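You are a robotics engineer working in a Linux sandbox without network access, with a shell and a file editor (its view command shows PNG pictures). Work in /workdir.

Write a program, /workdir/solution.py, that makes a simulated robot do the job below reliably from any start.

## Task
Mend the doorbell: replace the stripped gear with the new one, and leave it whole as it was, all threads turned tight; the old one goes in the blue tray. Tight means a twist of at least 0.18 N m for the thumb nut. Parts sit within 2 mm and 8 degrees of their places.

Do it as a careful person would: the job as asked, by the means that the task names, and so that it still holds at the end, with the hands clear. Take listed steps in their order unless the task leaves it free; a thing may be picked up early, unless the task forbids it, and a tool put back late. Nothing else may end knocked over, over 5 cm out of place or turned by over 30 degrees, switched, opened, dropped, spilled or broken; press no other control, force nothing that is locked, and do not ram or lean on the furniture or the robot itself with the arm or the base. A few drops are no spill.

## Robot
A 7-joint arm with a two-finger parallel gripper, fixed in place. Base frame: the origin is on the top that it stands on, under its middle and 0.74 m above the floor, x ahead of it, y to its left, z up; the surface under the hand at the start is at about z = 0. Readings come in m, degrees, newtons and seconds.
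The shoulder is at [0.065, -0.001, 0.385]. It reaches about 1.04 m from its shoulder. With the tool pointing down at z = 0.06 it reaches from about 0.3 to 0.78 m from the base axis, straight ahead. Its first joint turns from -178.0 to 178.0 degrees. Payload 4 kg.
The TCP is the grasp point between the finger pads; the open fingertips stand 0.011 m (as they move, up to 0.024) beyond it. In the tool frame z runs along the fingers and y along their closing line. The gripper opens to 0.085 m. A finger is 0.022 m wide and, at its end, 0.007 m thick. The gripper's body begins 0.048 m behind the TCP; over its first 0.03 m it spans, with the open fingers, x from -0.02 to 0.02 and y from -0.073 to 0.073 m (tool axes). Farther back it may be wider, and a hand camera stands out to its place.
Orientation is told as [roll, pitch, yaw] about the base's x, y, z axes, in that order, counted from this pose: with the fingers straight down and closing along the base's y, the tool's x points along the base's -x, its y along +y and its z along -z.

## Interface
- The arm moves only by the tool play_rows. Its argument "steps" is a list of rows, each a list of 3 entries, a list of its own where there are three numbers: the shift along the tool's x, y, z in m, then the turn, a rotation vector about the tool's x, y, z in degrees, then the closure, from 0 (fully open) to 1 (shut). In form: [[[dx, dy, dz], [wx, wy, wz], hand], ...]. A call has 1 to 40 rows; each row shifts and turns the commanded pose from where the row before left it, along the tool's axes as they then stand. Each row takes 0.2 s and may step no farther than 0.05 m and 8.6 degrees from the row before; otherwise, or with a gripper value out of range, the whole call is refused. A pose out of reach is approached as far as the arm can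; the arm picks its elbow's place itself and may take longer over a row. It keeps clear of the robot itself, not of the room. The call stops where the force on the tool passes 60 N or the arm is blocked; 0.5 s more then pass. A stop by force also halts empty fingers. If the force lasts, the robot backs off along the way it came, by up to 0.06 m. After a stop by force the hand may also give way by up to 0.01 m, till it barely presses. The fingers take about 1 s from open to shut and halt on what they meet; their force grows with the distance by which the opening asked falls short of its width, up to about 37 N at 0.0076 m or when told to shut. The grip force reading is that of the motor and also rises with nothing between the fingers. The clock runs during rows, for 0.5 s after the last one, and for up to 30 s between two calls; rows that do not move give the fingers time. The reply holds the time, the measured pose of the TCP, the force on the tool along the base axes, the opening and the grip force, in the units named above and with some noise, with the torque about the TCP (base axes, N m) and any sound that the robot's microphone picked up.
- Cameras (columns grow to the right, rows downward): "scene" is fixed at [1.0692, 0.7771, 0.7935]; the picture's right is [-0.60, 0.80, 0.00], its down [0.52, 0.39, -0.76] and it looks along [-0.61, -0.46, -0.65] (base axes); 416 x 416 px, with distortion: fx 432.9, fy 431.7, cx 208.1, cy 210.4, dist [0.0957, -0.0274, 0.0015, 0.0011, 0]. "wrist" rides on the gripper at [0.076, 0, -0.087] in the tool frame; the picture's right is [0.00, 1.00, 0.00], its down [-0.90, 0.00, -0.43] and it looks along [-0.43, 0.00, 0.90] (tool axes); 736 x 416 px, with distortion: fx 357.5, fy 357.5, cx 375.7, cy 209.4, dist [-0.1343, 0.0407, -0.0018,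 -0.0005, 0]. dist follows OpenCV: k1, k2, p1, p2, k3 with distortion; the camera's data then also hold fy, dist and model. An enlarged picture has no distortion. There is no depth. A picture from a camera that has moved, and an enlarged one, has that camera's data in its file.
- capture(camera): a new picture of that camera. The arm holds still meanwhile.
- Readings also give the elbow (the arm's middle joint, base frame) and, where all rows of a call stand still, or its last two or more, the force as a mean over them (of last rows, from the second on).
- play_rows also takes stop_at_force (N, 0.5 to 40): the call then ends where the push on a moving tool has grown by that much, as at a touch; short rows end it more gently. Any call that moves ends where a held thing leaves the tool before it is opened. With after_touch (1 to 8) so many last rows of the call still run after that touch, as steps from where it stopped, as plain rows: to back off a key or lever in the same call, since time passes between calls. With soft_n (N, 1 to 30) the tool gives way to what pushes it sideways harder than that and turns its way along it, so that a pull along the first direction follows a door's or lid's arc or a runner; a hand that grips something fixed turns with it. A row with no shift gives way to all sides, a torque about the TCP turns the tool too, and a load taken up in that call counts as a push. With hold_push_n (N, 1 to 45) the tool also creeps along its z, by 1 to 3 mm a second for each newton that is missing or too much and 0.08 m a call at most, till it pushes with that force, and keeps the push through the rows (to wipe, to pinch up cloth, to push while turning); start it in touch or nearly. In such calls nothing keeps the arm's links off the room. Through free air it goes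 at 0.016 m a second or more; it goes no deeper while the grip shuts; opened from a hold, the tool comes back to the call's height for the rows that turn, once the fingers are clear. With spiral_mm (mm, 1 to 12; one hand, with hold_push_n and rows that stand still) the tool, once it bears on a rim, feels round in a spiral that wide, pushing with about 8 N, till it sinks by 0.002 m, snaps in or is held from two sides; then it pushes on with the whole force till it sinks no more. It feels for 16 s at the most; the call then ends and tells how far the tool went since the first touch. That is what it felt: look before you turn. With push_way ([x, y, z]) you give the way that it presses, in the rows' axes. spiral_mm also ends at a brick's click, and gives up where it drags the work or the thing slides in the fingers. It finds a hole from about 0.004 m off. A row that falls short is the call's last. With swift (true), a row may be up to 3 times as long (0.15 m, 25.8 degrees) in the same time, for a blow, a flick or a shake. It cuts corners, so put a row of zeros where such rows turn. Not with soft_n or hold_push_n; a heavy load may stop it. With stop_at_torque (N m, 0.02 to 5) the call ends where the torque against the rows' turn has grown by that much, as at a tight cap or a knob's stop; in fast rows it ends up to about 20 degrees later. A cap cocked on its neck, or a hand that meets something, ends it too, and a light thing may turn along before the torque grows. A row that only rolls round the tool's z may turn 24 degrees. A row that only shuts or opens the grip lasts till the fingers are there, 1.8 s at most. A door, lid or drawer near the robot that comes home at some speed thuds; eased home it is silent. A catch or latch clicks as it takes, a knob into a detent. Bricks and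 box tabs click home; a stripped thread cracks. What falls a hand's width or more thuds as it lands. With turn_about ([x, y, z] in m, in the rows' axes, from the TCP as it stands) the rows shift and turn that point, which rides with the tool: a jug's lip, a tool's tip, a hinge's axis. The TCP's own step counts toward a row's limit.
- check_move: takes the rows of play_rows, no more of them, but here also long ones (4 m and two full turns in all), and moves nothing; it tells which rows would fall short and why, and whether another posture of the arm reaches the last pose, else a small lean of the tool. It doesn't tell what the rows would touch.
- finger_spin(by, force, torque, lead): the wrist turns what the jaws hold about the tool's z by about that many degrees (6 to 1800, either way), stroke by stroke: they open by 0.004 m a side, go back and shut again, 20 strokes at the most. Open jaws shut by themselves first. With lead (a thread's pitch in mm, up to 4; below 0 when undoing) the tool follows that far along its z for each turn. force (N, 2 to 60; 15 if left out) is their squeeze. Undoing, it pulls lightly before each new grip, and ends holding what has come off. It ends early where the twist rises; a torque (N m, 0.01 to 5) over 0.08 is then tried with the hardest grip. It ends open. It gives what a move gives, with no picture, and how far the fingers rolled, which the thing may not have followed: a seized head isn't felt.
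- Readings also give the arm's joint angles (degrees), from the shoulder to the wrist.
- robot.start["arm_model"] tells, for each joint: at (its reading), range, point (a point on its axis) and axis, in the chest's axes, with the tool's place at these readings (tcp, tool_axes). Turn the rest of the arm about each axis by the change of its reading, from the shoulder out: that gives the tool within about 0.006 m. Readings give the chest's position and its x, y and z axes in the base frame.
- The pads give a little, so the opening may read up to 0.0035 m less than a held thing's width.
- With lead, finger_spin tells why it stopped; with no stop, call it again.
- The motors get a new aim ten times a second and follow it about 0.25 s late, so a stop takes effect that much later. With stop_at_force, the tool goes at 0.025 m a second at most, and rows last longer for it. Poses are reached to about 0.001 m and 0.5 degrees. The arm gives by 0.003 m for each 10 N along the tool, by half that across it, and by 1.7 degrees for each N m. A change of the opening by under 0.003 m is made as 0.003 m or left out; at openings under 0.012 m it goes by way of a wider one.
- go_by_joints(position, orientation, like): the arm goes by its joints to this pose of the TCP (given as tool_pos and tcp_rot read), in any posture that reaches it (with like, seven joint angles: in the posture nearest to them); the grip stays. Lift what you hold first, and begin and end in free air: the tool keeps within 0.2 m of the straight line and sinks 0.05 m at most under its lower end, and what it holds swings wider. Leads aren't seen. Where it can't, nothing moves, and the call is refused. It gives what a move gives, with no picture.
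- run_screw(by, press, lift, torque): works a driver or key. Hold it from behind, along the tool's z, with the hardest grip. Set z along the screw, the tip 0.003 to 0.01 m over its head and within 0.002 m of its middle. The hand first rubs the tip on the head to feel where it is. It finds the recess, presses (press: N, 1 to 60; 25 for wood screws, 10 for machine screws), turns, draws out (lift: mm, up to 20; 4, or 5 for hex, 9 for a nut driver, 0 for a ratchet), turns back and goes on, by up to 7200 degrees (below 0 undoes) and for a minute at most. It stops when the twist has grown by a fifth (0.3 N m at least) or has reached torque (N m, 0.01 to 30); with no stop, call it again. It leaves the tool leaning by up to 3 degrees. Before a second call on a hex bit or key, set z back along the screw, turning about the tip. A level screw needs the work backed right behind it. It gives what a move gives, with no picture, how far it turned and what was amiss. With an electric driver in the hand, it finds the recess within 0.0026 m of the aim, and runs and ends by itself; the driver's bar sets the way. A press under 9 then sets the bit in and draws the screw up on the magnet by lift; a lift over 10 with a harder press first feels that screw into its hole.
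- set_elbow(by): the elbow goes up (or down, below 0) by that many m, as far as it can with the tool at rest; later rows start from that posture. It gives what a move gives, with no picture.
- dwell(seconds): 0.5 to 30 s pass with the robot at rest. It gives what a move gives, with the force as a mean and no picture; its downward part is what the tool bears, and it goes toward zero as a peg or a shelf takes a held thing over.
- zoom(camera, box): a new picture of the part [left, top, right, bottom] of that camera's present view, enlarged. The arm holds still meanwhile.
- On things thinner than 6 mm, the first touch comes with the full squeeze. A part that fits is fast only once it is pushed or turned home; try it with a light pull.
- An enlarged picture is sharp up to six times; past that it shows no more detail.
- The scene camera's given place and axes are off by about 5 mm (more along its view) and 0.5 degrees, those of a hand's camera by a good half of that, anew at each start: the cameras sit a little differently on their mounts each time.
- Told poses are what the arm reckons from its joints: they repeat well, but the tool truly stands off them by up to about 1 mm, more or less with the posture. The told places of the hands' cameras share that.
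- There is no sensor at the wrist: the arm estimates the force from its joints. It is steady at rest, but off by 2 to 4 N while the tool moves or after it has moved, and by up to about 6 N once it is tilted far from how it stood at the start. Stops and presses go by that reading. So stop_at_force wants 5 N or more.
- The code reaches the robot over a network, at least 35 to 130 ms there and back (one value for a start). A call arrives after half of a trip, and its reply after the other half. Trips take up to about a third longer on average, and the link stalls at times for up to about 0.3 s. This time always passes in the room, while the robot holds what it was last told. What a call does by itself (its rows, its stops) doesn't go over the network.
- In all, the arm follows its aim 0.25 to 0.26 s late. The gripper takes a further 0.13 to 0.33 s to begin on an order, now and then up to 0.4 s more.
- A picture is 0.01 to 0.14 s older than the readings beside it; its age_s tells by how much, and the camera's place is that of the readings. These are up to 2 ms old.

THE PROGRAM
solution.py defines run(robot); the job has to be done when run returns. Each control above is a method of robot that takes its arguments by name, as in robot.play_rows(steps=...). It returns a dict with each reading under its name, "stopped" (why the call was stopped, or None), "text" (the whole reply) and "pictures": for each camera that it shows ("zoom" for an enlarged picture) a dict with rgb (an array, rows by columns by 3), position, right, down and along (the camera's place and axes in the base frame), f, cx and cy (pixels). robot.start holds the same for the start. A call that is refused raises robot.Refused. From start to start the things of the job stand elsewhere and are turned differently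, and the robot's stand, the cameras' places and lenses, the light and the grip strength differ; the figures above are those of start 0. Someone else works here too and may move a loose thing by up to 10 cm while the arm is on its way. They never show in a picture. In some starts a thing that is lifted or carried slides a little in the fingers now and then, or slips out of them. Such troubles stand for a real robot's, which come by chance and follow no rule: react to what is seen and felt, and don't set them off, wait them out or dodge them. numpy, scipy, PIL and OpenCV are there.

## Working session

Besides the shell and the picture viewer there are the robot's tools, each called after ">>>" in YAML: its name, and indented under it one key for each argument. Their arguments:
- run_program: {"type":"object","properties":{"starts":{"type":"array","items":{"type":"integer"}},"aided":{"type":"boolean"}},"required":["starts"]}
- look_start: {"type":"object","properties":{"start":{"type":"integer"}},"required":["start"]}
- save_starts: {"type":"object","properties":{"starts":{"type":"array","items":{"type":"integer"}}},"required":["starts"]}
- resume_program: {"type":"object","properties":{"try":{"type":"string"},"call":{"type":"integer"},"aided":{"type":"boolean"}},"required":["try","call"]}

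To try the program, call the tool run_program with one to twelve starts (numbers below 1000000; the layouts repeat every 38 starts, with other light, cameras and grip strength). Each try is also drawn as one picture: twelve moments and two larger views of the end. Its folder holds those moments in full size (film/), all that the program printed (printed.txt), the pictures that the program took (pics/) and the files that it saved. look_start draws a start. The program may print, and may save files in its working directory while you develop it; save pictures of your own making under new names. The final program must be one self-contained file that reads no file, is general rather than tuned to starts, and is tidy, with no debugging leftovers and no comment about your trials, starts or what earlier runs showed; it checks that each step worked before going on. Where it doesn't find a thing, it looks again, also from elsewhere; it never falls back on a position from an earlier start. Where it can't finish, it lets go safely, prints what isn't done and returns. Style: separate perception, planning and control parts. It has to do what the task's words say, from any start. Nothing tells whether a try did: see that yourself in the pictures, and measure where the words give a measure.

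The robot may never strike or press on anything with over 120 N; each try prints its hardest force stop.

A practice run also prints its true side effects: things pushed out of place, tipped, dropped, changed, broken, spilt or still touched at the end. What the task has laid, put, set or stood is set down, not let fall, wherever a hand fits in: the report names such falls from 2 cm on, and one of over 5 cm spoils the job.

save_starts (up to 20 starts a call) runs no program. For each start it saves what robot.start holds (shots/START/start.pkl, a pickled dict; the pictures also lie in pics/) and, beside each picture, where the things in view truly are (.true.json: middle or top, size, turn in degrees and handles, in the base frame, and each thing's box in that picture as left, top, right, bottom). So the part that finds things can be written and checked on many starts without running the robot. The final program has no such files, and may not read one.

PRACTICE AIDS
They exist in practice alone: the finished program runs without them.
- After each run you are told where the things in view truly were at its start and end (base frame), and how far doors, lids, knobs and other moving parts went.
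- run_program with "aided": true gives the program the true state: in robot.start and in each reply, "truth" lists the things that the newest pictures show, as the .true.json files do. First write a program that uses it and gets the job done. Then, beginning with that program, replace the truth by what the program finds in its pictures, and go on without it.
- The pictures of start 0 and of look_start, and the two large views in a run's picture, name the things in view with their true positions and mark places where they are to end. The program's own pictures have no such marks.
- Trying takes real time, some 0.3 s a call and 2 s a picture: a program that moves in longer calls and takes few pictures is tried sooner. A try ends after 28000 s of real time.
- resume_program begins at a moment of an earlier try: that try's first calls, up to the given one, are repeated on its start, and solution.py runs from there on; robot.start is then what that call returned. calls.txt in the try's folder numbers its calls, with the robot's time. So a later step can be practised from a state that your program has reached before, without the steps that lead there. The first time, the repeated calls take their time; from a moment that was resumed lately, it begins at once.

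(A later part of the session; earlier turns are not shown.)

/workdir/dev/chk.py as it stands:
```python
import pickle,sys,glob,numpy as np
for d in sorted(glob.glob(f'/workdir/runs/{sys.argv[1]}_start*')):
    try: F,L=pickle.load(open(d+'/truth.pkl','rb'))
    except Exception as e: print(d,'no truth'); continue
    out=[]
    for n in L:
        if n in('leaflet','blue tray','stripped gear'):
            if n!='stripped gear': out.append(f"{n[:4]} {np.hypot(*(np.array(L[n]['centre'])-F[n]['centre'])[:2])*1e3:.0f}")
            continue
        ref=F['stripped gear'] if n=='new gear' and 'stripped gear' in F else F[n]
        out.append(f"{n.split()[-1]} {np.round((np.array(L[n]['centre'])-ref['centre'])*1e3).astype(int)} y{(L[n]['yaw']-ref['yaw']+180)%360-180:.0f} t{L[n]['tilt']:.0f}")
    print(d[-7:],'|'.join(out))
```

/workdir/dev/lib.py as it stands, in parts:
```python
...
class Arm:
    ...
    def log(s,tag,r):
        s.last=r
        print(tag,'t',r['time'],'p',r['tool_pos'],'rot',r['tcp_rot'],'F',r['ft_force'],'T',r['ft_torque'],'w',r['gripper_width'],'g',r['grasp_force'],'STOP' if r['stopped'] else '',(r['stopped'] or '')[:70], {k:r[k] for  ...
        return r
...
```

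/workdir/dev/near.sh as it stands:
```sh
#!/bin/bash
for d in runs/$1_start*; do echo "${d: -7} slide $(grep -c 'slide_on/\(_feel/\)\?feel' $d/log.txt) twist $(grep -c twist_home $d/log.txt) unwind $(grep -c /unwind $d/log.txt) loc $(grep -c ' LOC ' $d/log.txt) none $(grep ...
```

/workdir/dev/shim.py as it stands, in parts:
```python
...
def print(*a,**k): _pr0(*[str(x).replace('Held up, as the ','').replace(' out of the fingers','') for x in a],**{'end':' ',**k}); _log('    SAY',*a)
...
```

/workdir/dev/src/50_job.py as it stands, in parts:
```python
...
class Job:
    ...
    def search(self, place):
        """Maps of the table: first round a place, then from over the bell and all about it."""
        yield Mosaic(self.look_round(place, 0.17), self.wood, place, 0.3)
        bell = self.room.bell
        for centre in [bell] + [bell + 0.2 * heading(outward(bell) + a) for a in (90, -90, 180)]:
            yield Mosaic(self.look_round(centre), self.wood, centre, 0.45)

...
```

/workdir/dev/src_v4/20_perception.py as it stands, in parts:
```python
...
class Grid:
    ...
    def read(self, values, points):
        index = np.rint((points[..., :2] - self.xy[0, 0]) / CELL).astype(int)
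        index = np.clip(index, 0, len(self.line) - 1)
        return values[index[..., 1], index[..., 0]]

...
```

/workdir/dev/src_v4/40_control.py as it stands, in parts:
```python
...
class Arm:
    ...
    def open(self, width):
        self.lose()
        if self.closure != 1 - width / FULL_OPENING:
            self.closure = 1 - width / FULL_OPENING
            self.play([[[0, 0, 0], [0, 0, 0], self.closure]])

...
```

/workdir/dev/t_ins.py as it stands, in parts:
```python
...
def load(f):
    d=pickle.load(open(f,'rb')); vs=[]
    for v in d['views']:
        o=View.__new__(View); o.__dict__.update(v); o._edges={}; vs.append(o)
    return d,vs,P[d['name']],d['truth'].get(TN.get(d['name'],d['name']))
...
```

>>> run_program:
  starts: [152,154,157,160,163,166,168]
  aided: true

```text
start 152: the program ran to its end; ended at 969 s after 484 calls; force stops 0; side effects: db old was dropped, not set down; picture: runs/038_start152/film.png
truly, at the start (base frame, m): new gear middle [0.798, 0.232, 0.004], turned -127.0 degrees; brass gong middle [0.59, 0.41, 0.059], turned -180.0 degrees; thumb nut middle [0.59, 0.41, 0.094], turned -180.0 degrees; scrap top [0.36, 0.39, 0.004], turned 176.0 degrees; blue tray middle [0.36, 0.39, 0.013], turned 176.0 degrees; leaflet middle [0.495, 0.161, 0.133], turned 176.0 degrees
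truly, at the end (base frame, m): brass gong middle [0.589, 0.411, 0.059], turned -129.0 degrees; thumb nut middle [0.59, 0.41, 0.094], turned -24.0 degrees; stripped gear middle [0.359, 0.396, 0.008], turned 78.0 degrees; scrap top [0.361, 0.396, 0.004], turned 178.0 degrees; leaflet middle [0.495, 0.161, 0.133], turned 176.0 degrees; blue tray middle [0.361, 0.396, 0.013], turned 178.0 degrees
[F gong]gong slipped. [N striker]striker slipped. [L pinion]pinion slipped. [F gear]stripped gear slipped. [L pinion]pinion slipped. The doorbell is mended.

start 154: the program ran to its end; ended at 1035 s after 550 calls; force stops 0; side effects: none; picture: runs/038_start154/film.png
truly, at the start (base frame, m): new gear middle [0.696, 0.333, 0.004], turned -142.0 degrees; brass gong middle [0.59, 0.41, 0.059], turned -180.0 degrees; thumb nut middle [0.59, 0.41, 0.094], turned -180.0 degrees; scrap top [0.36, 0.39, 0.004], turned 176.0 degrees; leaflet middle [0.43, 0.073, 0.133], turned -168.0 degrees; blue tray middle [0.36, 0.39, 0.013], turned 176.0 degrees
truly, at the end (base frame, m): brass gong middle [0.59, 0.41, 0.059], turned 177.0 degrees; thumb nut middle [0.59, 0.41, 0.094], turned -117.0 degrees; stripped gear middle [0.359, 0.393, 0.008], turned -108.0 degrees; scrap top [0.36, 0.39, 0.004], turned 176.0 degrees; blue tray middle [0.36, 0.39, 0.013], turned 176.0 degrees; leaflet middle [0.43, 0.073, 0.133], turned -168.0 degrees
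[N nut]thumb nut slipped. [L gong]gong slipped. [F gear]new gear slipped. The doorbell is mended.

start 157: the program ran to its end; ended at 940 s after 501 calls; force stops 0; side effects: none; picture: runs/038_start157/film.png
truly, at the start (base frame, m): new gear middle [0.761, -0.244, 0.004], turned -83.0 degrees; brass gong middle [0.636, -0.198, 0.059], turned 135.0 degrees; thumb nut middle [0.636, -0.198, 0.094], turned 135.0 degrees; scrap top [0.46, -0.05, 0.004], turned 131.0 degrees; blue tray middle [0.46, -0.05, 0.013], turned 131.0 degrees
truly, at the end (base frame, m): brass gong middle [0.637, -0.199, 0.059], turned -94.0 degrees; thumb nut middle [0.636, -0.198, 0.094], turned -15.0 degrees; stripped gear middle [0.461, -0.05, 0.008], turned -149.0 degrees; scrap top [0.46, -0.05, 0.004], turned 131.0 degrees; blue tray middle [0.46, -0.05, 0.013], turned 131.0 degrees; leaflet middle [0.453, -0.45, 0.133], turned 121.0 degrees
[F nut]thumb nut slipped. [L nut]thumb nut slipped. [F gong]gong slipped. [L striker]striker slipped. [N pinion]pinion slipped. [L pinion]pinion slipped. The doorbell is mended.

start 160: the program ran to its end; ended at 302 s after 161 calls; force stops 0; side effects: none; picture: runs/038_start160/film.png
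truly, at the start (base frame, m): new gear middle [0.568, -0.271, 0.004], turned -94.0 degrees; brass gong middle [0.566, -0.127, 0.059], turned 135.0 degrees; thumb nut middle [0.566, -0.127, 0.094], turned 135.0 degrees; scrap top [0.389, 0.021, 0.004], turned 131.0 degrees; blue tray middle [0.389, 0.021, 0.013], turned 131.0 degrees
truly, at the end (base frame, m): new gear middle [0.568, -0.271, 0.004], turned -94.0 degrees; steel pinion middle [0.566, -0.127, 0.039], turned 135.0 degrees; red striker middle [0.565, -0.128, 0.05], turned -135.0 degrees; brass gong middle [0.481, -0.243, 0.023], turned 122.0 degrees; thumb nut middle [0.66, -0.282, 0.012], turned -133.0 degrees; stripped gear middle [0.586, -0.148, 0.031], turned 135.0 degrees; scrap top [0.389, 0.021, 0.004], turned 131.0 degrees; blue tray middle [0.389, 0.021, 0.013], turned 131.0 degrees; leaflet middle [0.359, -0.367, 0.133], turned 118.0 degrees
[N gong]gong slipped. Stopped, as the striker wasn't made out on the bell. Not done: take off the striker; take off the pinion; lay in the tray the stripped gear; put on the new gear; put on the pinion; put on the striker; put on the gong; screw on the thumb nut

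start 163: the program ran to its end; ended at 729 s after 388 calls; force stops 0; side effects: none; picture: runs/038_start163/film.png
truly, at the start (base frame, m): new gear middle [0.629, 0.358, 0.004], turned -5.0 degrees; brass gong middle [0.49, 0.41, 0.059], turned -180.0 degrees; thumb nut middle [0.49, 0.41, 0.094], turned -180.0 degrees; scrap top [0.26, 0.39, 0.004], turned 176.0 degrees; leaflet middle [0.465, 0.074, 0.133], turned 178.0 degrees
truly, at the end (base frame, m): brass gong middle [0.49, 0.41, 0.059], turned 15.0 degrees; thumb nut middle [0.49, 0.41, 0.094], turned -90.0 degrees; stripped gear middle [0.26, 0.392, 0.008], turned -108.0 degrees; scrap top [0.26, 0.39, 0.004], turned 176.0 degrees; blue tray middle [0.26, 0.39, 0.013], turned 176.0 degrees; leaflet middle [0.465, 0.074, 0.133], turned 178.0 degrees
[N gong]gong slipped. [N nut]thumb nut slipped. The doorbell is mended.

start 166: the program ran to its end; ended at 722 s after 302 calls; force stops 0; side effects: none; picture: runs/038_start166/film.png
truly, at the start (base frame, m): new gear middle [0.729, -0.136, 0.004], turned -159.0 degrees; brass gong middle [0.53, -0.021, 0.059], turned 135.0 degrees; thumb nut middle [0.53, -0.021, 0.094], turned 135.0 degrees; scrap top [0.354, 0.127, 0.004], turned 131.0 degrees; leaflet middle [0.384, -0.169, 0.133], turned 137.0 degrees
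truly, at the end (base frame, m): new gear middle [0.736, -0.139, 0.004], turned -156.0 degrees; steel pinion middle [0.53, -0.021, 0.039], turned 135.0 degrees; red striker middle [0.53, -0.021, 0.045], turned -135.0 degrees; brass gong middle [0.763, -0.106, 0.023], turned 108.0 degrees; thumb nut middle [0.674, -0.082, 0.012], turned -137.0 degrees; stripped gear middle [0.55, -0.041, 0.031], turned 135.0 degrees; scrap top [0.354, 0.127, 0.004], turned 131.0 degrees; leaflet middle [0.384, -0.169, 0.133], turned 137.0 degrees; blue tray middle [0.354, 0.127, 0.013], turned 131.0 degrees
[N gong]gong slipped. Stopped, as the new gear wasn't found within reach. Not done: take off the gong; take off the striker; take off the pinion; lay in the tray the stripped gear; put on the new gear; put on the pinion; put on the striker; put on the gong; screw on the thumb nut

start 168: the program ran to its end; ended at 808 s after 416 calls; force stops 0; side effects: none; picture: runs/038_start168/film.png
truly, at the start (base frame, m): new gear middle [0.628, -0.27, 0.004], turned -113.0 degrees; brass gong middle [0.566, -0.127, 0.059], turned 135.0 degrees; thumb nut middle [0.566, -0.127, 0.094], turned 135.0 degrees; scrap top [0.389, 0.021, 0.004], turned 131.0 degrees; leaflet middle [0.327, -0.317, 0.133], turned 122.0 degrees; blue tray middle [0.389, 0.021, 0.013], turned 131.0 degrees
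truly, at the end (base frame, m): brass gong middle [0.566, -0.127, 0.059], turned -95.0 degrees; thumb nut middle [0.566, -0.127, 0.094], turned -14.0 degrees; stripped gear middle [0.389, 0.023, 0.008], turned -149.0 degrees; scrap top [0.389, 0.021, 0.004], turned 131.0 degrees; blue tray middle [0.389, 0.021, 0.013], turned 131.0 degrees; leaflet middle [0.327, -0.317, 0.133], turned 122.0 degrees
[N gong]gong slipped. [L striker]striker slipped. [N striker]striker slipped. [N pinion]pinion slipped. [N striker]striker slipped. The doorbell is mended.
```

```bash
cd /workdir && python dev/chk.py 038; dev/near.sh 038; echo; grep -nE "TRUE (red|brass)|FIT|LOC|GRASP|SAY|INJ" runs/038_start160/log.txt | cut -c1-190 | tail -32; echo; grep -nE "TRUE (new|brass)|FIT|LOC|GRASP|SAY|INJ" runs/038_start166/log.txt | cut -c1-190 | tail -52
```

```text
tart152 gear [0 0 0] y-2 t0|gong [-1  1  0] y51 t0|nut [0 0 0] y156 t0|blue 6|leaf 0|pinion [0 0 0] y0 t0|striker [-1  1  0] y0 t0|square [0 0 0] y0 t0
tart154 gear [1 1 0] y0 t180|gong [0 0 0] y-3 t0|nut [0 0 0] y63 t0|leaf 0|blue 0|square [0 0 0] y0 t0|pinion [0 0 0] y0 t0|striker [1 0 0] y1 t0
tart157 gear [-1 -1  0] y90 t0|gong [ 1 -1  0] y131 t0|nut [0 0 0] y-150 t0|blue 0|leaf 0|pinion [0 0 0] y1 t0|striker [1 0 0] y0 t0|square [0 0 0] y0 t0
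tart160 gear [ -18 -123  -27] y131 t0|gong [ -85 -116  -36] y-13 t0|nut [  94 -155  -82] y92 t0|blue 0|leaf 0|pinion [0 0 0] y0 t0|striker [0 0 0] y0 t18
tart163 gear [0 0 0] y-180 t0|gong [0 0 0] y-165 t0|nut [0 0 0] y90 t0|leaf 0|blue 0|pinion [0 0 0] y1 t0|striker [0 1 0] y1 t0
tart166 gear [186 -98 -27] y69 t0|gong [233 -85 -36] y-27 t180|nut [144 -61 -82] y88 t0|leaf 0|blue 0|pinion [0 0 0] y0 t0|striker [0 0 0] y0 t0
tart168 gear [0 1 0] y0 t0|gong [0 0 0] y130 t0|nut [0 0 0] y-149 t0|leaf 0|blue 0|pinion [0 0 0] y-180 t0|striker [0 0 0] y0 t0
tart152 slide 5 twist 1 unwind 1 loc 7 none 1 low 2 stops: 
tart154 slide 5 twist 1 unwind 1 loc 10 none 0 low 2 stops: 
tart157 slide 5 twist 1 unwind 1 loc 6 none 0 low 0 stops: 
tart160 slide 0 twist 0 unwind 0 loc 2 none 0 low 3 stops: 
tart163 slide 5 twist 1 unwind 0 loc 4 none 0 low 2 stops: 
tart166 slide 0 twist 0 unwind 4 loc 22 none 3 low 0 stops: 
tart168 slide 5 twist 1 unwind 1 loc 4 none 0 low 0 stops: 

139:    INJECT N gong
141:        TRUE brass gong (0.51, -0.182, 0.042) 125.0 24 -0.005
143:    SAY Held up, as the gong slipped out of the fingers.
150:        TRUE red striker (0.565, -0.128, 0.05) -135.0 19 0.032
166:    LOC gong [ 0.5156 -0.1747  0.0206] yaw -2.5 lean 24.1 score 0.135 from [ 0.512 -0.179  0.023] cpu 6.8 ERR [-0.5  0.1 -0.5] yaw -0.5 truetilt 24
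167:    GRASP gong lean 24 w 0.026 grip 210 plain True tilt 24 rest [0. 0.] wt -128 cpu 0.0
171:    FIT gong [ 0.5147 -0.1744  0.0214] yaw -2.5 lean 24.1 score 0.124 d [-0.9  0.3  0. ] cpu 0.1 ERR [-1.3  0.4  0.4] yaw -0.5 truetilt 24
177:    FIT gong [ 0.5143 -0.1746  0.0214] yaw -2.5 lean 24.1 score 0.107 d [-0.4 -0.2  0. ] cpu 0.0 ERR [-1.7  0.2  0.4] yaw -0.5 truetilt 24
180:        TRUE red striker (0.565, -0.128, 0.05) -135.0 18 0.032
181:        TRUE brass gong (0.509, -0.183, 0.112) 125.0 23 0.065
183:        TRUE brass gong (0.481, -0.244, 0.08) 122.0 1 0.056
185:    FIT gong [ 0.4807 -0.2438  0.0567] yaw -1.6 lean 0.3 score 0.121 d [ 0.5  0.3 -1.4] cpu 0.2 ERR [-0.2  0.3 -0.3] yaw 0.4 truetilt 1
186:    FIT gong [ 0.481  -0.2437  0.0565] yaw -1.6 lean 0.0 score 0.120 d [ 0.2  0.1 -0.2] cpu 0.0 ERR [-0.   0.4 -0.5] yaw 0.4 truetilt 1
188:        TRUE brass gong (0.48, -0.243, 0.081) 122.0 1 0.057
190:        TRUE brass gong (0.48, -0.244, 0.023) 122.0 0 0.0
194:    FIT gong [ 4.796e-01 -2.439e-01 -4.000e-04] yaw -1.6 lean 0.0 score 0.105 d [-0.2 -0.5 -0.4] cpu 0.0 ERR [-0.4  0.1 -0.4] yaw 0.4 truetilt 0
195:    GRASP gong lean 0 w 0.026 grip 210 plain True tilt 0 rest [0. 0.] wt -121 cpu 0.0
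198:    FIT gong [ 0.4794 -0.2441  0.    ] yaw -1.6 lean 0.0 score 0.105 d [-0.3 -0.1  0. ] cpu 0.0 ERR [-0.6 -0.1 -0. ] yaw 0.4 truetilt 0
203:    FIT gong [ 0.4797 -0.2445  0.    ] yaw -1.6 lean 0.0 score 0.129 d [ 0.3 -0.5  0. ] cpu 0.0 ERR [-0.3 -0.5 -0. ] yaw 0.4 truetilt 0
205:        TRUE brass gong (0.48, -0.244, 0.08) 122.0 0 0.057
207:        TRUE brass gong (0.48, -0.243, 0.08) 122.0 0 0.057
209:    FIT gong [ 0.4794 -0.2434  0.0568] yaw -1.6 lean 1.1 score 0.133 d [-0.4 -0.3 -0.5] cpu 0.2 ERR [-0.2 -0.2 -0.2] yaw 0.4 truetilt 0
210:    FIT gong [ 0.4799 -0.2432  0.0573] yaw -1.6 lean 0.0 score 0.123 d [ 0.1  0.  -0. ] cpu 0.0 ERR [-0.1 -0.2  0.3] yaw 0.4 truetilt 0
212:        TRUE brass gong (0.481, -0.243, 0.08) 122.0 0 0.057
214:        TRUE brass gong (0.48, -0.243, 0.023) 122.0 0 0.0
216:        TRUE brass gong (0.481, -0.243, 0.023) 122.0 0 0.0
219:    FIT gong [ 0.4802 -0.2429 -0.0007] yaw -2.1 lean 0.0 score 0.105 d [ 0.4  0.1 -0.7] cpu 0.1 ERR [-0.8  0.1 -0.7] yaw -0.1 truetilt 0
223:    FIT striker [ 0.5614 -0.13    0.04  ] yaw 52.2 lean 0.0 score 0.042 d [-4.  -1.8  0. ] cpu 0.1 ERR [-3.6 -2.  -5. ] yaw 7.2 truetilt 18
226:    FIT striker [ 0.5666 -0.1254  0.04  ] yaw 46.5 lean 0.0 score 0.040 d [1.1 2.8 0. ] cpu 0.1 ERR [ 1.6  2.6 -5. ] yaw 1.5 truetilt 18
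229:    FIT striker [ 0.5635 -0.1278  0.04  ] yaw 51.1 lean 0.0 score 0.057 d [-2.   0.3  0. ] cpu 0.1 ERR [-1.5  0.2 -5. ] yaw 6.1 truetilt 18
230:    SAY Stopped, as the striker wasn't made out on the bell.
234:    SAY Not done: take off the striker; take off the pinion; lay in the tray the stripped gear; put on the new gear; put on the pinion; put on the striker; put on the gong; screw on the 

1:        TRUE new gear (0.729, -0.136, 0.004) -159.0 0 0.0
2:        TRUE brass gong (0.53, -0.021, 0.059) 135.0 0 0.036
24:    FIT nut [ 0.5312 -0.0185  0.08  ] yaw -14.3 lean 0.0 score 0.222 d [ 0.2  2.5 -2. ] cpu 0.2 ERR [ 1.2  2.5 -1.5] yaw 0.7 truetilt 0
25:    FIT nut [ 0.533  -0.0224  0.0805] yaw -14.3 lean 0.0 score 0.202 d [ 2.  -1.4 -1.5] cpu 0.2 ERR [ 3.  -1.4 -1.1] yaw 0.7 truetilt 0
26:    FIT nut [ 0.5297 -0.021   0.0809] yaw 15.8 lean 0.0 score 0.199 d [-1.3 -0.  -1.1] cpu 0.2 ERR [-0.3 -0.  -0.6] yaw 0.8 truetilt 0
43:    LOC gear [ 7.296e-01 -1.351e-01 -4.000e-04] yaw 22.0 lean 0.6 score 0.254 from [ 0.729 -0.135  0.004] cpu 7.4 ERR [ 0.6  0.9 -0.4] yaw 1.0 truetilt 0
44:    GRASP new gear lean 0 w 0.0355 grip 348.75 plain True tilt 0 rest [0. 0.] wt 22 cpu 0.3
48:    FIT gear [ 0.7297 -0.1357  0.    ] yaw 21.9 lean 0.0 score 0.242 d [ 0.1 -0.5  0. ] cpu 0.1 ERR [0.7 0.3 0. ] yaw 0.9 truetilt 0
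111:    FIT nut [ 0.675  -0.0821  0.0563] yaw 102.6 lean 0.1 score 0.256 d [ 0.2  1.5 -1.2] cpu 0.3 ERR [ 1.  -0.1 -0.3] yaw -0.4 truetilt 0
112:    FIT nut [ 0.6749 -0.082   0.0565] yaw 102.6 lean 0.1 score 0.254 d [-0.1  0.1  0.2] cpu 0.0 ERR [ 0.9 -0.  -0.1] yaw -0.4 truetilt 0
121:    FIT nut [ 0.6748 -0.0829 -0.0009] yaw 103.7 lean 0.0 score 0.311 d [-1.2  0.7 -0.9] cpu 0.1 ERR [ 0.8  0.1 -0.4] yaw 0.7 truetilt 0
125:    FIT gong [ 0.5312 -0.0205  0.036 ] yaw 135.4 lean 0.0 score 0.156 d [-0.2  0.2  0. ] cpu 0.0 ERR [1.2 0.5 0. ] yaw 0.4 truetilt 0
126:    GRASP gong lean 0 w 0.026 grip 225 plain True tilt 0 rest [0. 0.] wt 3 cpu 0.2
129:    FIT gong [ 0.5308 -0.0208  0.036 ] yaw 135.4 lean 0.0 score 0.141 d [-0.4 -0.3  0. ] cpu 0.0 ERR [0.8 0.2 0. ] yaw 0.4 truetilt 0
134:    FIT gong [ 0.5315 -0.0207  0.036 ] yaw 135.4 lean 0.0 score 0.142 d [0.7 0.1 0. ] cpu 0.0 ERR [1.5 0.3 0. ] yaw 0.4 truetilt 0
136:        TRUE brass gong (0.531, -0.021, 0.127) 135.0 0 0.104
138:        TRUE brass gong (0.624, -0.147, 0.127) 135.0 0 0.103
139:    INJECT N gong
141:        TRUE new gear (0.736, -0.138, 0.004) -153.0 0 0.0
142:        TRUE brass gong (0.746, -0.11, 0.03) 86.0 161 -0.015
145:        TRUE new gear (0.736, -0.139, 0.004) -156.0 0 0.0
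146:        TRUE brass gong (0.763, -0.106, 0.023) 108.0 180 0.0
147:    SAY Held up, as the gong slipped out of the fingers.
170:    LOC gong [ 0.7645 -0.1078  0.0401] yaw 0.1 lean 179.6 score 0.289 from [ 0.785 -0.099  0.023] cpu 7.2 ERR [ 1.6 -1.7 -5.9] yaw 0.1 truetilt 180
171:    GRASP none gong
172:    GRASP new gear lean 0 w 0.0355 grip 348.75 plain True tilt 0 rest [0. 0.] wt 22 cpu 0.1
173:    GRASP none new gear
174:    GRASP none gong
191:    LOC gear [ 0.7904 -0.031   0.0346] yaw -20.1 lean 85.8 score 0.018 from [ 0.781 -0.04   0.004] cpu 10.2 ERR [ 57.2 110.8  30.9] yaw -44.1 truetilt 0
198:    LOC gear [ 0.8213 -0.0582 -0.003 ] yaw -9.9 lean 82.3 score 0.014 from [ 0.817 -0.067  0.004] cpu 9.2 ERR [88.1 83.6 -6.5] yaw -33.9 truetilt 0
205:    LOC gear [ 5.437e-01 -5.000e-04  5.200e-02] yaw -145.6 lean 85.9 score 0.031 from [0.541 0.008 0.028] cpu 9.6 ERR [-9.1 43.3 21.3] yaw -10.6 truetilt 0
212:    LOC gear [ 0.8414 -0.1029  0.0307] yaw 90.2 lean 57.7 score 0.002 from [ 0.832 -0.097  0.004] cpu 11.3 ERR [107.7  38.5  28.8] yaw -23.8 truetilt 0
231:    LOC gear [ 0.8125 -0.1351  0.0313] yaw 32.0 lean 75.0 score 0.008 from [ 0.819 -0.153  0.004] cpu 10.4 ERR [79.3  1.3 28.4] yaw 8.0 truetilt 0
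238:    LOC gear [ 0.8229 -0.1219  0.0285] yaw -7.6 lean 59.5 score 0.009 from [ 0.834 -0.123  0.004] cpu 11.5 ERR [90.2 16.4 26.5] yaw -31.6 truetilt 0
245:    LOC gear [ 0.3133 -0.4062 -0.0104] yaw 106.7 lean 86.9 score 0.009 from [ 0.309 -0.399  0.004] cpu 8.9 ERR [-233.9 -362.4  -41.2] yaw -28.3 truetilt 0
254:    LOC gear [ 0.3803 -0.3819  0.0319] yaw 131.1 lean 80.9 score 0.006 from [ 0.372 -0.384  0.004] cpu 9.4 ERR [-166.9 -338.1    1.5] yaw -3.9 truetilt 0
271:    LOC gear [ 0.8457 -0.1063  0.0282] yaw 41.4 lean 55.7 score 0.001 from [ 0.837 -0.115  0.004] cpu 11.5 ERR [112.   35.1  26.5] yaw 17.4 truetilt 0
278:    LOC gear [ 0.762  -0.1531  0.0324] yaw -0.1 lean 71.3 score 0.022 from [ 0.753 -0.169  0.004] cpu 9.9 ERR [ 25.9 -17.9  29.6] yaw -24.1 truetilt 0
285:    LOC gear [ 0.8058 -0.1311  0.0322] yaw 57.4 lean 57.2 score 0.025 from [ 0.822 -0.145  0.004] cpu 12.0 ERR [72.7  6.1 30.3] yaw 33.4 truetilt 0
292:    LOC gear [ 0.8279 -0.0637  0.0023] yaw -42.4 lean 79.9 score 0.018 from [ 0.828 -0.082  0.004] cpu 11.5 ERR [94.7 78.1 -1. ] yaw 23.6 truetilt 0
309:    LOC gear [ 0.8411 -0.1044  0.0327] yaw 80.1 lean 56.8 score 0.002 from [ 0.838 -0.1    0.004] cpu 12.0 ERR [107.5  37.   30.9] yaw -33.9 truetilt 0
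316:    LOC gear [ 0.8239 -0.0571 -0.0137] yaw -56.4 lean 82.6 score 0.025 from [ 0.817 -0.061  0.004] cpu 9.8 ERR [ 90.7  84.7 -17.2] yaw 9.6 truetilt 0
323:    LOC gear [ 0.7911 -0.0319  0.0352] yaw -46.3 lean 84.6 score 0.023 from [ 0.787 -0.046  0.004] cpu 9.3 ERR [ 57.9 110.   31.6] yaw 19.7 truetilt 0
330:    LOC gear [ 0.8193 -0.1188  0.0373] yaw 96.4 lean 58.7 score 0.012 from [ 0.829 -0.133  0.004] cpu 10.8 ERR [86.7 19.6 35.4] yaw -17.6 truetilt 0
347:    LOC gear [ 0.3013 -0.411   0.031 ] yaw 42.3 lean 73.8 score 0.005 from [ 0.284 -0.411  0.004] cpu 9.4 ERR [-246.  -367.2    1.1] yaw -2.7 truetilt 0
354:    LOC gear [ 0.5825 -0.2685  0.0283] yaw -124.9 lean 84.3 score 0.015 from [ 0.584 -0.282  0.004] cpu 9.9 ERR [-150.1 -131.6   24.7] yaw 31.1 truetilt 0
361:    LOC gear [ 0.5152 -0.0485  0.0576] yaw 40.9 lean 86.6 score 0.033 from [ 0.512 -0.048  0.028] cpu 9.3 ERR [-37.7  -4.7  26.9] yaw -4.1 truetilt 0
370:    LOC gear [ 0.56   -0.0051  0.0558] yaw 48.4 lean 84.1 score 0.025 from [0.563 0.003 0.028] cpu 9.6 ERR [ 7.2 38.7 25.2] yaw 3.4 truetilt 0
371:    SAY Stopped, as the new gear wasn't found within reach.
374:    SAY Not done: take off the gong; take off the striker; take off the pinion; lay in the tray the stripped gear; put on the new gear; put on the pinion; put on the striker; put on the 
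```

```bash
cd /workdir && grep -nE "TRUE (strip|blue)|FIT gear|LOC gear|GRASP strip|SAY|INJ|STOP" runs/038_start152/log.txt | cut -c1-190 | sed -n '/INJECT F strip/,$p' | head -40
```

```text
353:    INJECT F stripped gear
355:        TRUE stripped gear (0.393, 0.386, 0.008) 36.0 180 0.004
356:        TRUE blue tray (0.36, 0.396, 0.013) 178.0 0 0.0
358:    SAY Held up, as the stripped gear slipped out of the fingers.
378:    LOC gear [0.3929 0.3874 0.0051] yaw 36.8 lean 1.1 score 0.176 from [0.392 0.386 0.008] cpu 8.3 ERR [-0.1  1.5  1.1] yaw 0.8 truetilt 180
386:    LOC gear [0.5064 0.3863 0.0339] yaw 90.4 lean 87.5 score 0.012 from [0.497 0.377 0.004] cpu 8.9 ERR [ 42.4 -88.7  30.1] yaw 38.4 truetilt 0
393:    LOC gear [0.4936 0.4566 0.0211] yaw 43.6 lean 82.7 score 0.014 from [0.497 0.452 0.004] cpu 10.0 ERR [ 29.6 -18.4  17.6] yaw -8.4 truetilt 0
410:    LOC gear [0.3936 0.3872 0.0039] yaw 36.2 lean 0.5 score 0.179 from [0.392 0.387 0.008] cpu 10.9 ERR [ 0.6  1.2 -0.1] yaw 0.2 truetilt 180
411:    GRASP stripped gear lean 0 w 0.0355 grip 101.25 plain False tilt 0 rest [0. 0.] wt 87 cpu 0.9
417:    FIT gear [0.3929 0.3866 0.004 ] yaw 36.5 lean 0.0 score 0.217 d [-0.7 -0.6  0. ] cpu 0.1 ERR [-0.1  0.6  0. ] yaw 0.5 truetilt 180
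422:        TRUE stripped gear (0.393, 0.386, 0.008) 37.0 180 0.004
424:    FIT gear [0.3926 0.3869 0.004 ] yaw 36.7 lean 0.0 score 0.271 d [-0.3  0.3  0. ] cpu 0.1 ERR [-0.4  0.9  0. ] yaw -0.3 truetilt 180
426:        TRUE stripped gear (0.393, 0.386, 0.063) 37.0 180 0.059
428:        TRUE stripped gear (0.512, 0.537, 0.062) 96.0 180 0.058
430:        TRUE stripped gear (0.512, 0.537, 0.062) 97.0 180 0.058
431:    FIT gear [0.5126 0.5377 0.0575] yaw 96.8 lean 0.4 score 0.245 d [ 1.5  0.7 -0.3] cpu 0.5 ERR [ 0.6  0.7 -0.5] yaw -0.2 truetilt 180
432:    FIT gear [0.5123 0.5376 0.0578] yaw 96.8 lean 0.2 score 0.243 d [-0.3 -0.1  0. ] cpu 0.0 ERR [ 0.3  0.6 -0.2] yaw -0.2 truetilt 180
434:        TRUE stripped gear (0.513, 0.537, 0.063) 96.0 180 0.059
435:293 park/set_down/_feel/feel steps=17 stop_at_forc=6 t 594.2 [0.5044, 0.534, 0.0253] [0.2, -0.2, 18.0] F [-0.6, -0.2, -0.1] Tz 0.06 w 0.0352 j3 -17 j7 141 STOP stopped in row 17: the for
436:        TRUE stripped gear (0.513, 0.537, 0.004) 96.0 180 0.0
440:    FIT gear [ 5.141e-01  5.378e-01 -5.000e-04] yaw 96.6 lean 0.0 score 0.227 d [ 0.7  0.1 -0.5] cpu 0.2 ERR [ 1.1  0.8 -0.5] yaw 0.6 truetilt 180
441:    GRASP stripped gear lean 0 w 0.0355 grip 11.25 plain True tilt 0 rest [0. 0.] wt 58 cpu 0.0
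445:    FIT gear [0.513  0.5377 0.    ] yaw 96.6 lean 0.0 score 0.188 d [-1.1 -0.1  0. ] cpu 0.1 ERR [-0.   0.7  0. ] yaw 0.6 truetilt 180
450:    FIT gear [0.5132 0.5383 0.    ] yaw 96.6 lean 0.0 score 0.191 d [0.2 0.6 0. ] cpu 0.1 ERR [0.2 1.3 0. ] yaw 0.6 truetilt 180
452:        TRUE stripped gear (0.513, 0.537, 0.063) 96.0 180 0.059
454:        TRUE stripped gear (0.362, 0.396, 0.13) 78.0 180 0.126
456:        TRUE stripped gear (0.362, 0.396, 0.13) 79.0 180 0.126
458:        TRUE stripped gear (0.358, 0.395, 0.062) 79.0 180 0.058
460:        TRUE stripped gear (0.359, 0.395, 0.062) 78.0 180 0.058
461:    FIT gear [0.3587 0.3953 0.0567] yaw 78.6 lean 0.1 score 0.209 d [-0.3 -0.5 -1.1] cpu 0.5 ERR [-0.3  0.3 -1.3] yaw 0.6 truetilt 180
462:    FIT gear [0.3587 0.3953 0.0567] yaw 78.6 lean 0.2 score 0.209 d [0. 0. 0.] cpu 0.0 ERR [-0.3  0.3 -1.3] yaw 0.6 truetilt 180
464:        TRUE stripped gear (0.359, 0.396, 0.062) 78.0 180 0.058
465:310 scrap/set_down/_feel/feel steps=16 stop_at_forc=6 t 621.8 [0.3587, 0.3968, 0.0284] [0.1, 0.3, -90.0] F [-1.9, -0.4, 1.0] Tz 0.05 w 0.0352 j3 -1 j7 36 STOP stopped in row 16: the forc
466:        TRUE stripped gear (0.359, 0.396, 0.008) 78.0 180 0.004
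467:        TRUE blue tray (0.361, 0.396, 0.013) 178.0 0 0.0
471:    FIT gear [0.3589 0.3964 0.003 ] yaw 78.6 lean 0.0 score 0.223 d [-0.1 -0.4 -1. ] cpu 0.2 ERR [-0.1  0.4 -1. ] yaw 0.6 truetilt 180
478:    FIT gear [0.4597 0.4756 0.    ] yaw 52.4 lean 0.0 score 0.234 d [-0.1  1.2  0. ] cpu 0.1 ERR [-0.3  0.6  0. ] yaw 0.4 truetilt 0
485:    FIT gear [0.4599 0.4761 0.    ] yaw 52.2 lean 0.0 score 0.302 d [0.2 0.4 0. ] cpu 0.1 ERR [0.9 1.1 0. ] yaw 0.2 truetilt 0
491:    FIT gear [0.6177 0.4115 0.1028] yaw -1.3 lean 0.2 score 0.267 d [-0.9  0.4 -0.5] cpu 0.5 ERR [ 0.7  1.5 -0.2] yaw -0.3 truetilt 0
492:    FIT gear [0.6181 0.4116 0.1033] yaw -1.3 lean 0.2 score 0.263 d [0.4 0.1 0. ] cpu 0.0 ERR [1.1 1.6 0.3] yaw -0.3 truetilt 0
```

```bash
cd /workdir && ls runs/022_start12 | head -40; cat runs/022_start12/printed.txt | head -20; cat dev/x3.py | head -60; grep -l "stripped gear slipped" runs/*/log.txt
```

```text
calls.txt
drop_1.pkl
drop_3.pkl
drop_4.pkl
drop_5.pkl
drop_6.pkl
film
film.png
pics
printed.txt
solution.py
REAL gear (0, 0, 95, 129); pinion the arm didn't get through: stopped in row 1: the held thing left the tool; the commanded pose is now the measured one; N nut (-11, 133, 127, 146); N striker (-2, 19, 85, 97); N gear (0, 0, 86, 152); N gong (-4, 12, 32, 128); 
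import pickle,traceback
class Rec:
    def __init__(s,r): s.r=r; s.start=r.start; s.Refused=r.Refused; s.pics=[]; s.truth={}
    def __getattr__(s,n):
        def g(**k):
            r=getattr(s.r,n)(**k)
            for t in r.get('truth') or []: s.truth[t['name']]=t
            if n in('capture','zoom'): s.pics+=list(r['pictures'].values())
            return r
        return g
def run(robot):
    R=Rec(robot); j=Job(R); arm=j.arm; rng=np.random.default_rng(int(R.start['pictures']['scene']['f']*1000)); forced=rng.random()<0.5
    names={NUT:'thumb nut',GONG:'brass gong',STRIKER:'red striker',PINION:'steel pinion',OLD_GEAR:'stripped gear',NEW_GEAR:'new gear'}; done=[]
    def record(part,how):
        done.append(part); p=arm.pose.p.copy(); arm.held=None; arm.trust_readings(); arm.move(arm.aim.lifted_to(max(0.17,p[2]))); arm.open(0.085); R.pics=[]; R.truth.pop(names[part],None)
        j.look_round(p[:2],0.17); wide=R.pics; t=R.truth.get(names[part]); R.pics=[]
        if t and t['centre'][2]>-0.01:
            c=np.array(t['centre'])+rng.normal(0,0.003,3); pl=nearest_in_reach(c,0.15); side=1 if wrist_turn(arm.aim)>0 else -1
            for a in (120,0,-120):
                T=tool_pose(pl,0.15,outward(pl)+side*a)
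                if j.room.hand_gap(T,0.085)>0.02: j.travel(T); j.camera.close(c,part.radius+0.02)
            j.room.lying[part]=Pose.flat(c,0)
        t=R.truth.get(names[part])
        pickle.dump(dict(name=part.name,wide=wide,close=R.pics,mount=j.camera.mount,wood=j.wood,truth=dict(R.truth),t=t,drop=p,bell=j.room.bell,how=how),open(f'drop_{len(done)}.pkl','wb'))
        print(how,part.name.split()[-1],t and (round(t['foot_top_z'][0]*1e3),t['tilt'],round(1e3*apart(t['centre'],p)),round(1e3*apart(t['centre'],j.room.bell))),end='; ')
    def guard(part,f):
        try: f()
        except Lost: record(part,'REAL')
    try:
        j.survey(); j.unscrew(); guard(NUT,j.park)
        for part in (GONG,STRIKER,PINION,OLD_GEAR): guard(part,lambda:(j.take_off(part),j.park()))
        for part in (OLD_GEAR,PINION,NUT,STRIKER,NEW_GEAR,GONG):
            if part in done: continue
            def f():
                j.grips.setdefault(part,0); j.fetch(part); a=arm.aim; u=rng.uniform(0.2,1.0); xy=a.p[:2]+u*(j.room.bell-a.p[:2]); z=j.load()[0]+j.room.passing_height([xy],0.04)
                T=tool_pose(xy,z+0.02*forced,outward(xy) if forced else a.yaw,0); j.travel(T)
                if forced: arm.move(tool_pose(xy,T.p[2],T.yaw,rng.uniform(40,65)))
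                arm.open(0.07); record(part,'F' if forced else 'N')
            try: guard(part,f)
            except Failure as e: print(part.name,e,end='; '); arm.held=None
    except Exception: print(traceback.format_exc()[-200:])
runs/016_start3/log.txt
runs/016_start8/log.txt
runs/025_start25/log.txt
runs/025_start28/log.txt
runs/025_start29/log.txt
runs/025_start30/log.txt
runs/025_start32/log.txt
runs/025_start36/log.txt
runs/027_start25/log.txt
runs/038_start152/log.txt
```

```bash
cd /workdir && cat > /tmp/q.py <<'EOF'
import pickle,glob,numpy as np
for f in sorted(glob.glob('runs/022_start*/drop_*.pkl')):
    d=pickle.load(open(f,'rb'))
    if d['name']!='stripped gear': continue
    tr=d['truth'].get('blue tray'); t=d['t']
    print(f[5:],d['how'],'drop',np.round(d['drop'],3),'end',t and t['centre'],'tray',tr and (tr['centre'],tr['yaw']),'bell',np.round(d['bell'],3))
EOF
python /tmp/q.py; grep -n "stripped gear slipped" -B8 runs/027_start25/log.txt | cut -c1-170 | tail -10; grep -n "TRUE blue" runs/027_start25/log.txt; grep -n "left the tool" runs/022_start12/calls.txt | head; ls runs/022_start12/film | head -20
```

```text
022_start10/drop_1.pkl N drop [ 0.635 -0.119  0.129] end [0.645, -0.118, 0.023] tray ([0.389, 0.021, 0.013], 131.0) bell [ 0.564 -0.128]
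022_start12/drop_1.pkl REAL drop [0.514 0.014 0.129] end [0.503, -0.08, 0.004] tray ([0.424, -0.014, 0.013], 131.0) bell [ 0.601 -0.164]
022_start16/drop_1.pkl F drop [ 0.663 -0.121  0.149] end [2.322, 1.023, -0.725] tray ([0.389, 0.021, 0.013], 131.0) bell [ 0.565 -0.127]
022_start17/drop_1.pkl F drop [0.533 0.429 0.149] end [0.506, 0.761, -0.736] tray ([0.36, 0.39, 0.013], 176.0) bell [0.59  0.409]
022_start18/drop_1.pkl N drop [ 0.499 -0.127  0.128] end [0.538, -0.128, 0.028] tray ([0.318, 0.021, 0.013], 131.0) bell [ 0.494 -0.127]
022_start19/drop_1.pkl N drop [ 0.634 -0.118  0.128] end [0.564, -0.014, 0.004] tray ([0.458, 0.022, 0.013], 131.0) bell [ 0.636 -0.126]
022_start21/drop_1.pkl N drop [ 0.622 -0.023  0.083] end [0.623, -0.021, 0.004] tray ([0.318, 0.233, 0.013], 131.0) bell [0.495 0.086]
022_start22/drop_1.pkl F drop [0.534 0.083 0.149] end [0.61, 0.096, 0.004] tray ([0.389, 0.163, 0.013], 131.0) bell [0.565 0.014]
022_start23/drop_1.pkl N drop [ 0.559 -0.011  0.083] end [0.558, -0.011, 0.004] tray ([0.46, 0.021, 0.013], 131.0) bell [ 0.636 -0.127]
022_start9/drop_2.pkl F drop [0.634 0.006 0.103] end [0.753, 0.146, -0.736] tray ([0.354, 0.127, 0.013], 131.0) bell [ 0.532 -0.021]
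276-186 pick_up/pick/_feel/feel steps=20 stop_at_forc=12 t 382.6 [0.6188, 0.4103, 0.13] [0.1, 0.2, -168.6] F [-0.9, 1.7, -4.1] Tz 0.22 w 0.0352 j3 -17 j7 -31  
277-        TRUE stripped gear (0.618, 0.41, 0.109) -180.0 0 0.105
278-187 look_at_tray/travel/_move/move steps=11 t 385.6 [0.4519, 0.3971, 0.1427] [0.0, 0.0, -120.0] F [0.1, 1.1, -2.4] Tz 0.03 w 0.0352 j3 -28 j7 -6  
279-        TRUE stripped gear (0.452, 0.397, 0.122) -131.0 0 0.118
280-    INJECT N stripped gear
281-188 scrap/look_at_tray/travel/_move/_drop steps=1 t 386.7 [0.452, 0.3971, 0.1427] [0.0, 0.1, -120.0] F [0.0, 1.3, -1.9] Tz 0.04 w 0.0548 j3 -28 j7 -6  
282-        TRUE stripped gear (0.45, 0.404, 0.004) -111.0 0 0.0
283-189 scrap/look_at_tray/travel/_move/_drop steps=1 t 388.4 [0.452, 0.3971, 0.1426] [0.0, 0.1, -120.0] F [0.0, 1.2, -2.0] Tz 0.03 w 0.0 j3 -28 j7 -6  
284:    SAY Held up, as the stripped gear slipped out of the fingers.
6:        TRUE blue tray (0.36, 0.39, 0.013) 176.0 0 0.0
00_0s.png
01_28s.png
02_52s.png
03_78s.png
04_103s.png
05_130s.png
06_169s.png
07_218s.png
08_273s.png
09_342s.png
10_429s.png
11_516s.png
```

```bash
cd /workdir && cat > /tmp/q.py <<'EOF'
import glob,re,ast
n=0;runs=0
for f in sorted(glob.glob('runs/0[123]*_start*/log.txt')):
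    if not re.search(r'runs/(016|024|028|031|032|036|037)',f): continue
    runs+=1
    L=open(f).read().split('\n'); last={}
    for i,l in enumerate(L):
        m=re.match(r'\s+TRUE (.*?) (\(.*\)) (\S+) (\S+) (\S+)',l)
        if m: last[m[1]]=m.groups()[1:]
        if 'left the tool' in l:
            nm=[x for x in L[i:i+8] if 'SAY' in x]
            who=re.search(r'(nut|gong|striker|pinion|stripped|new)',nm[0])[1] if nm else '?'
            after=[x.strip()[5:] for x in L[i:i+25] if 'TRUE' in x and who in x]
            print(f[5:-8],l.split()[1][:30],'|',after[-1] if after else who); n+=1
print(n,runs)
EOF
python /tmp/q.py
```

```text
016_start1 put_on/slide_on/travel/move | ?
016_start13 park/set_down/travel/move | ?
016_start20 put_on/slide_on/travel/move | ?
016_start3 mend/scrap/travel/move | ?
016_start8 mend/scrap/travel/move | ?
028_start39 start_nut/slide_on/travel/move | thumb nut (0.638, 0.363, 0.012) -106.0 0 0.0
028_start41 <genexpr>/pick_up/pick/feel | red striker (0.537, -0.142, 0.005) -138.0 0 0.0
028_start43 park/set_down/travel/move | brass gong (0.567, -0.351, 0.023) 141.0 0 0.0
028_start43 <genexpr>/pick_up/pick/feel | steel pinion (0.72, -0.109, 0.012) 137.0 0 0.0
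031_start52 <genexpr>/pick_up/pick/feel | steel pinion (0.647, -0.15, 0.07) 130.0 0 0.059
032_start55 get_ready/pick_up/pick/shut | ?
032_start55 get_ready/pick_up/pick/shut | ?
032_start56 put_on/slide_on/travel/move | new gear (0.544, -0.129, 0.028) 78.0 0 0.024
032_start75 park/set_down/travel/move | red striker (0.686, -0.283, 0.005) -135.0 0 0.0
032_start75 <genexpr>/pick_up/pick/feel | red striker (0.688, -0.284, 0.005) -136.0 0 0.0
032_start80 <genexpr>/pick_up/pick/feel | brass gong (0.543, 0.185, 0.081) 136.0 0 0.058
032_start91 park/set_down/travel/move | brass gong (0.682, 0.189, 0.023) 180.0 0 0.0
032_start91 put_on/slide_on/travel/move | brass gong (0.675, 0.199, 0.023) 180.0 0 0.0
036_start134 <genexpr>/pick_up/pick/feel | thumb nut (0.242, -0.64, 0.012) -176.0 0 0.0
036_start137 put_on/slide_on/travel/move | new gear (0.621, 0.016, 0.004) -3.0 0 0.0
037_start118 <genexpr>/pick_up/pick/feel | brass gong (0.464, -0.066, 0.023) 135.0 0 0.0
037_start147 put_on/slide_on/travel/move | new gear (0.556, 0.381, 0.03) 19.0 6 0.024
037_start147 put_on/slide_on/travel/move | new gear (0.532, 0.399, 0.028) -53.0 180 0.024
037_start149 park/set_down/travel/move | new gear (0.678, 0.356, 0.004) 124.0 180 0.0
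037_start149 <genexpr>/pick_up/pick/feel | thumb nut (0.308, 0.524, 0.011) -130.0 132 -0.007
25 54
```

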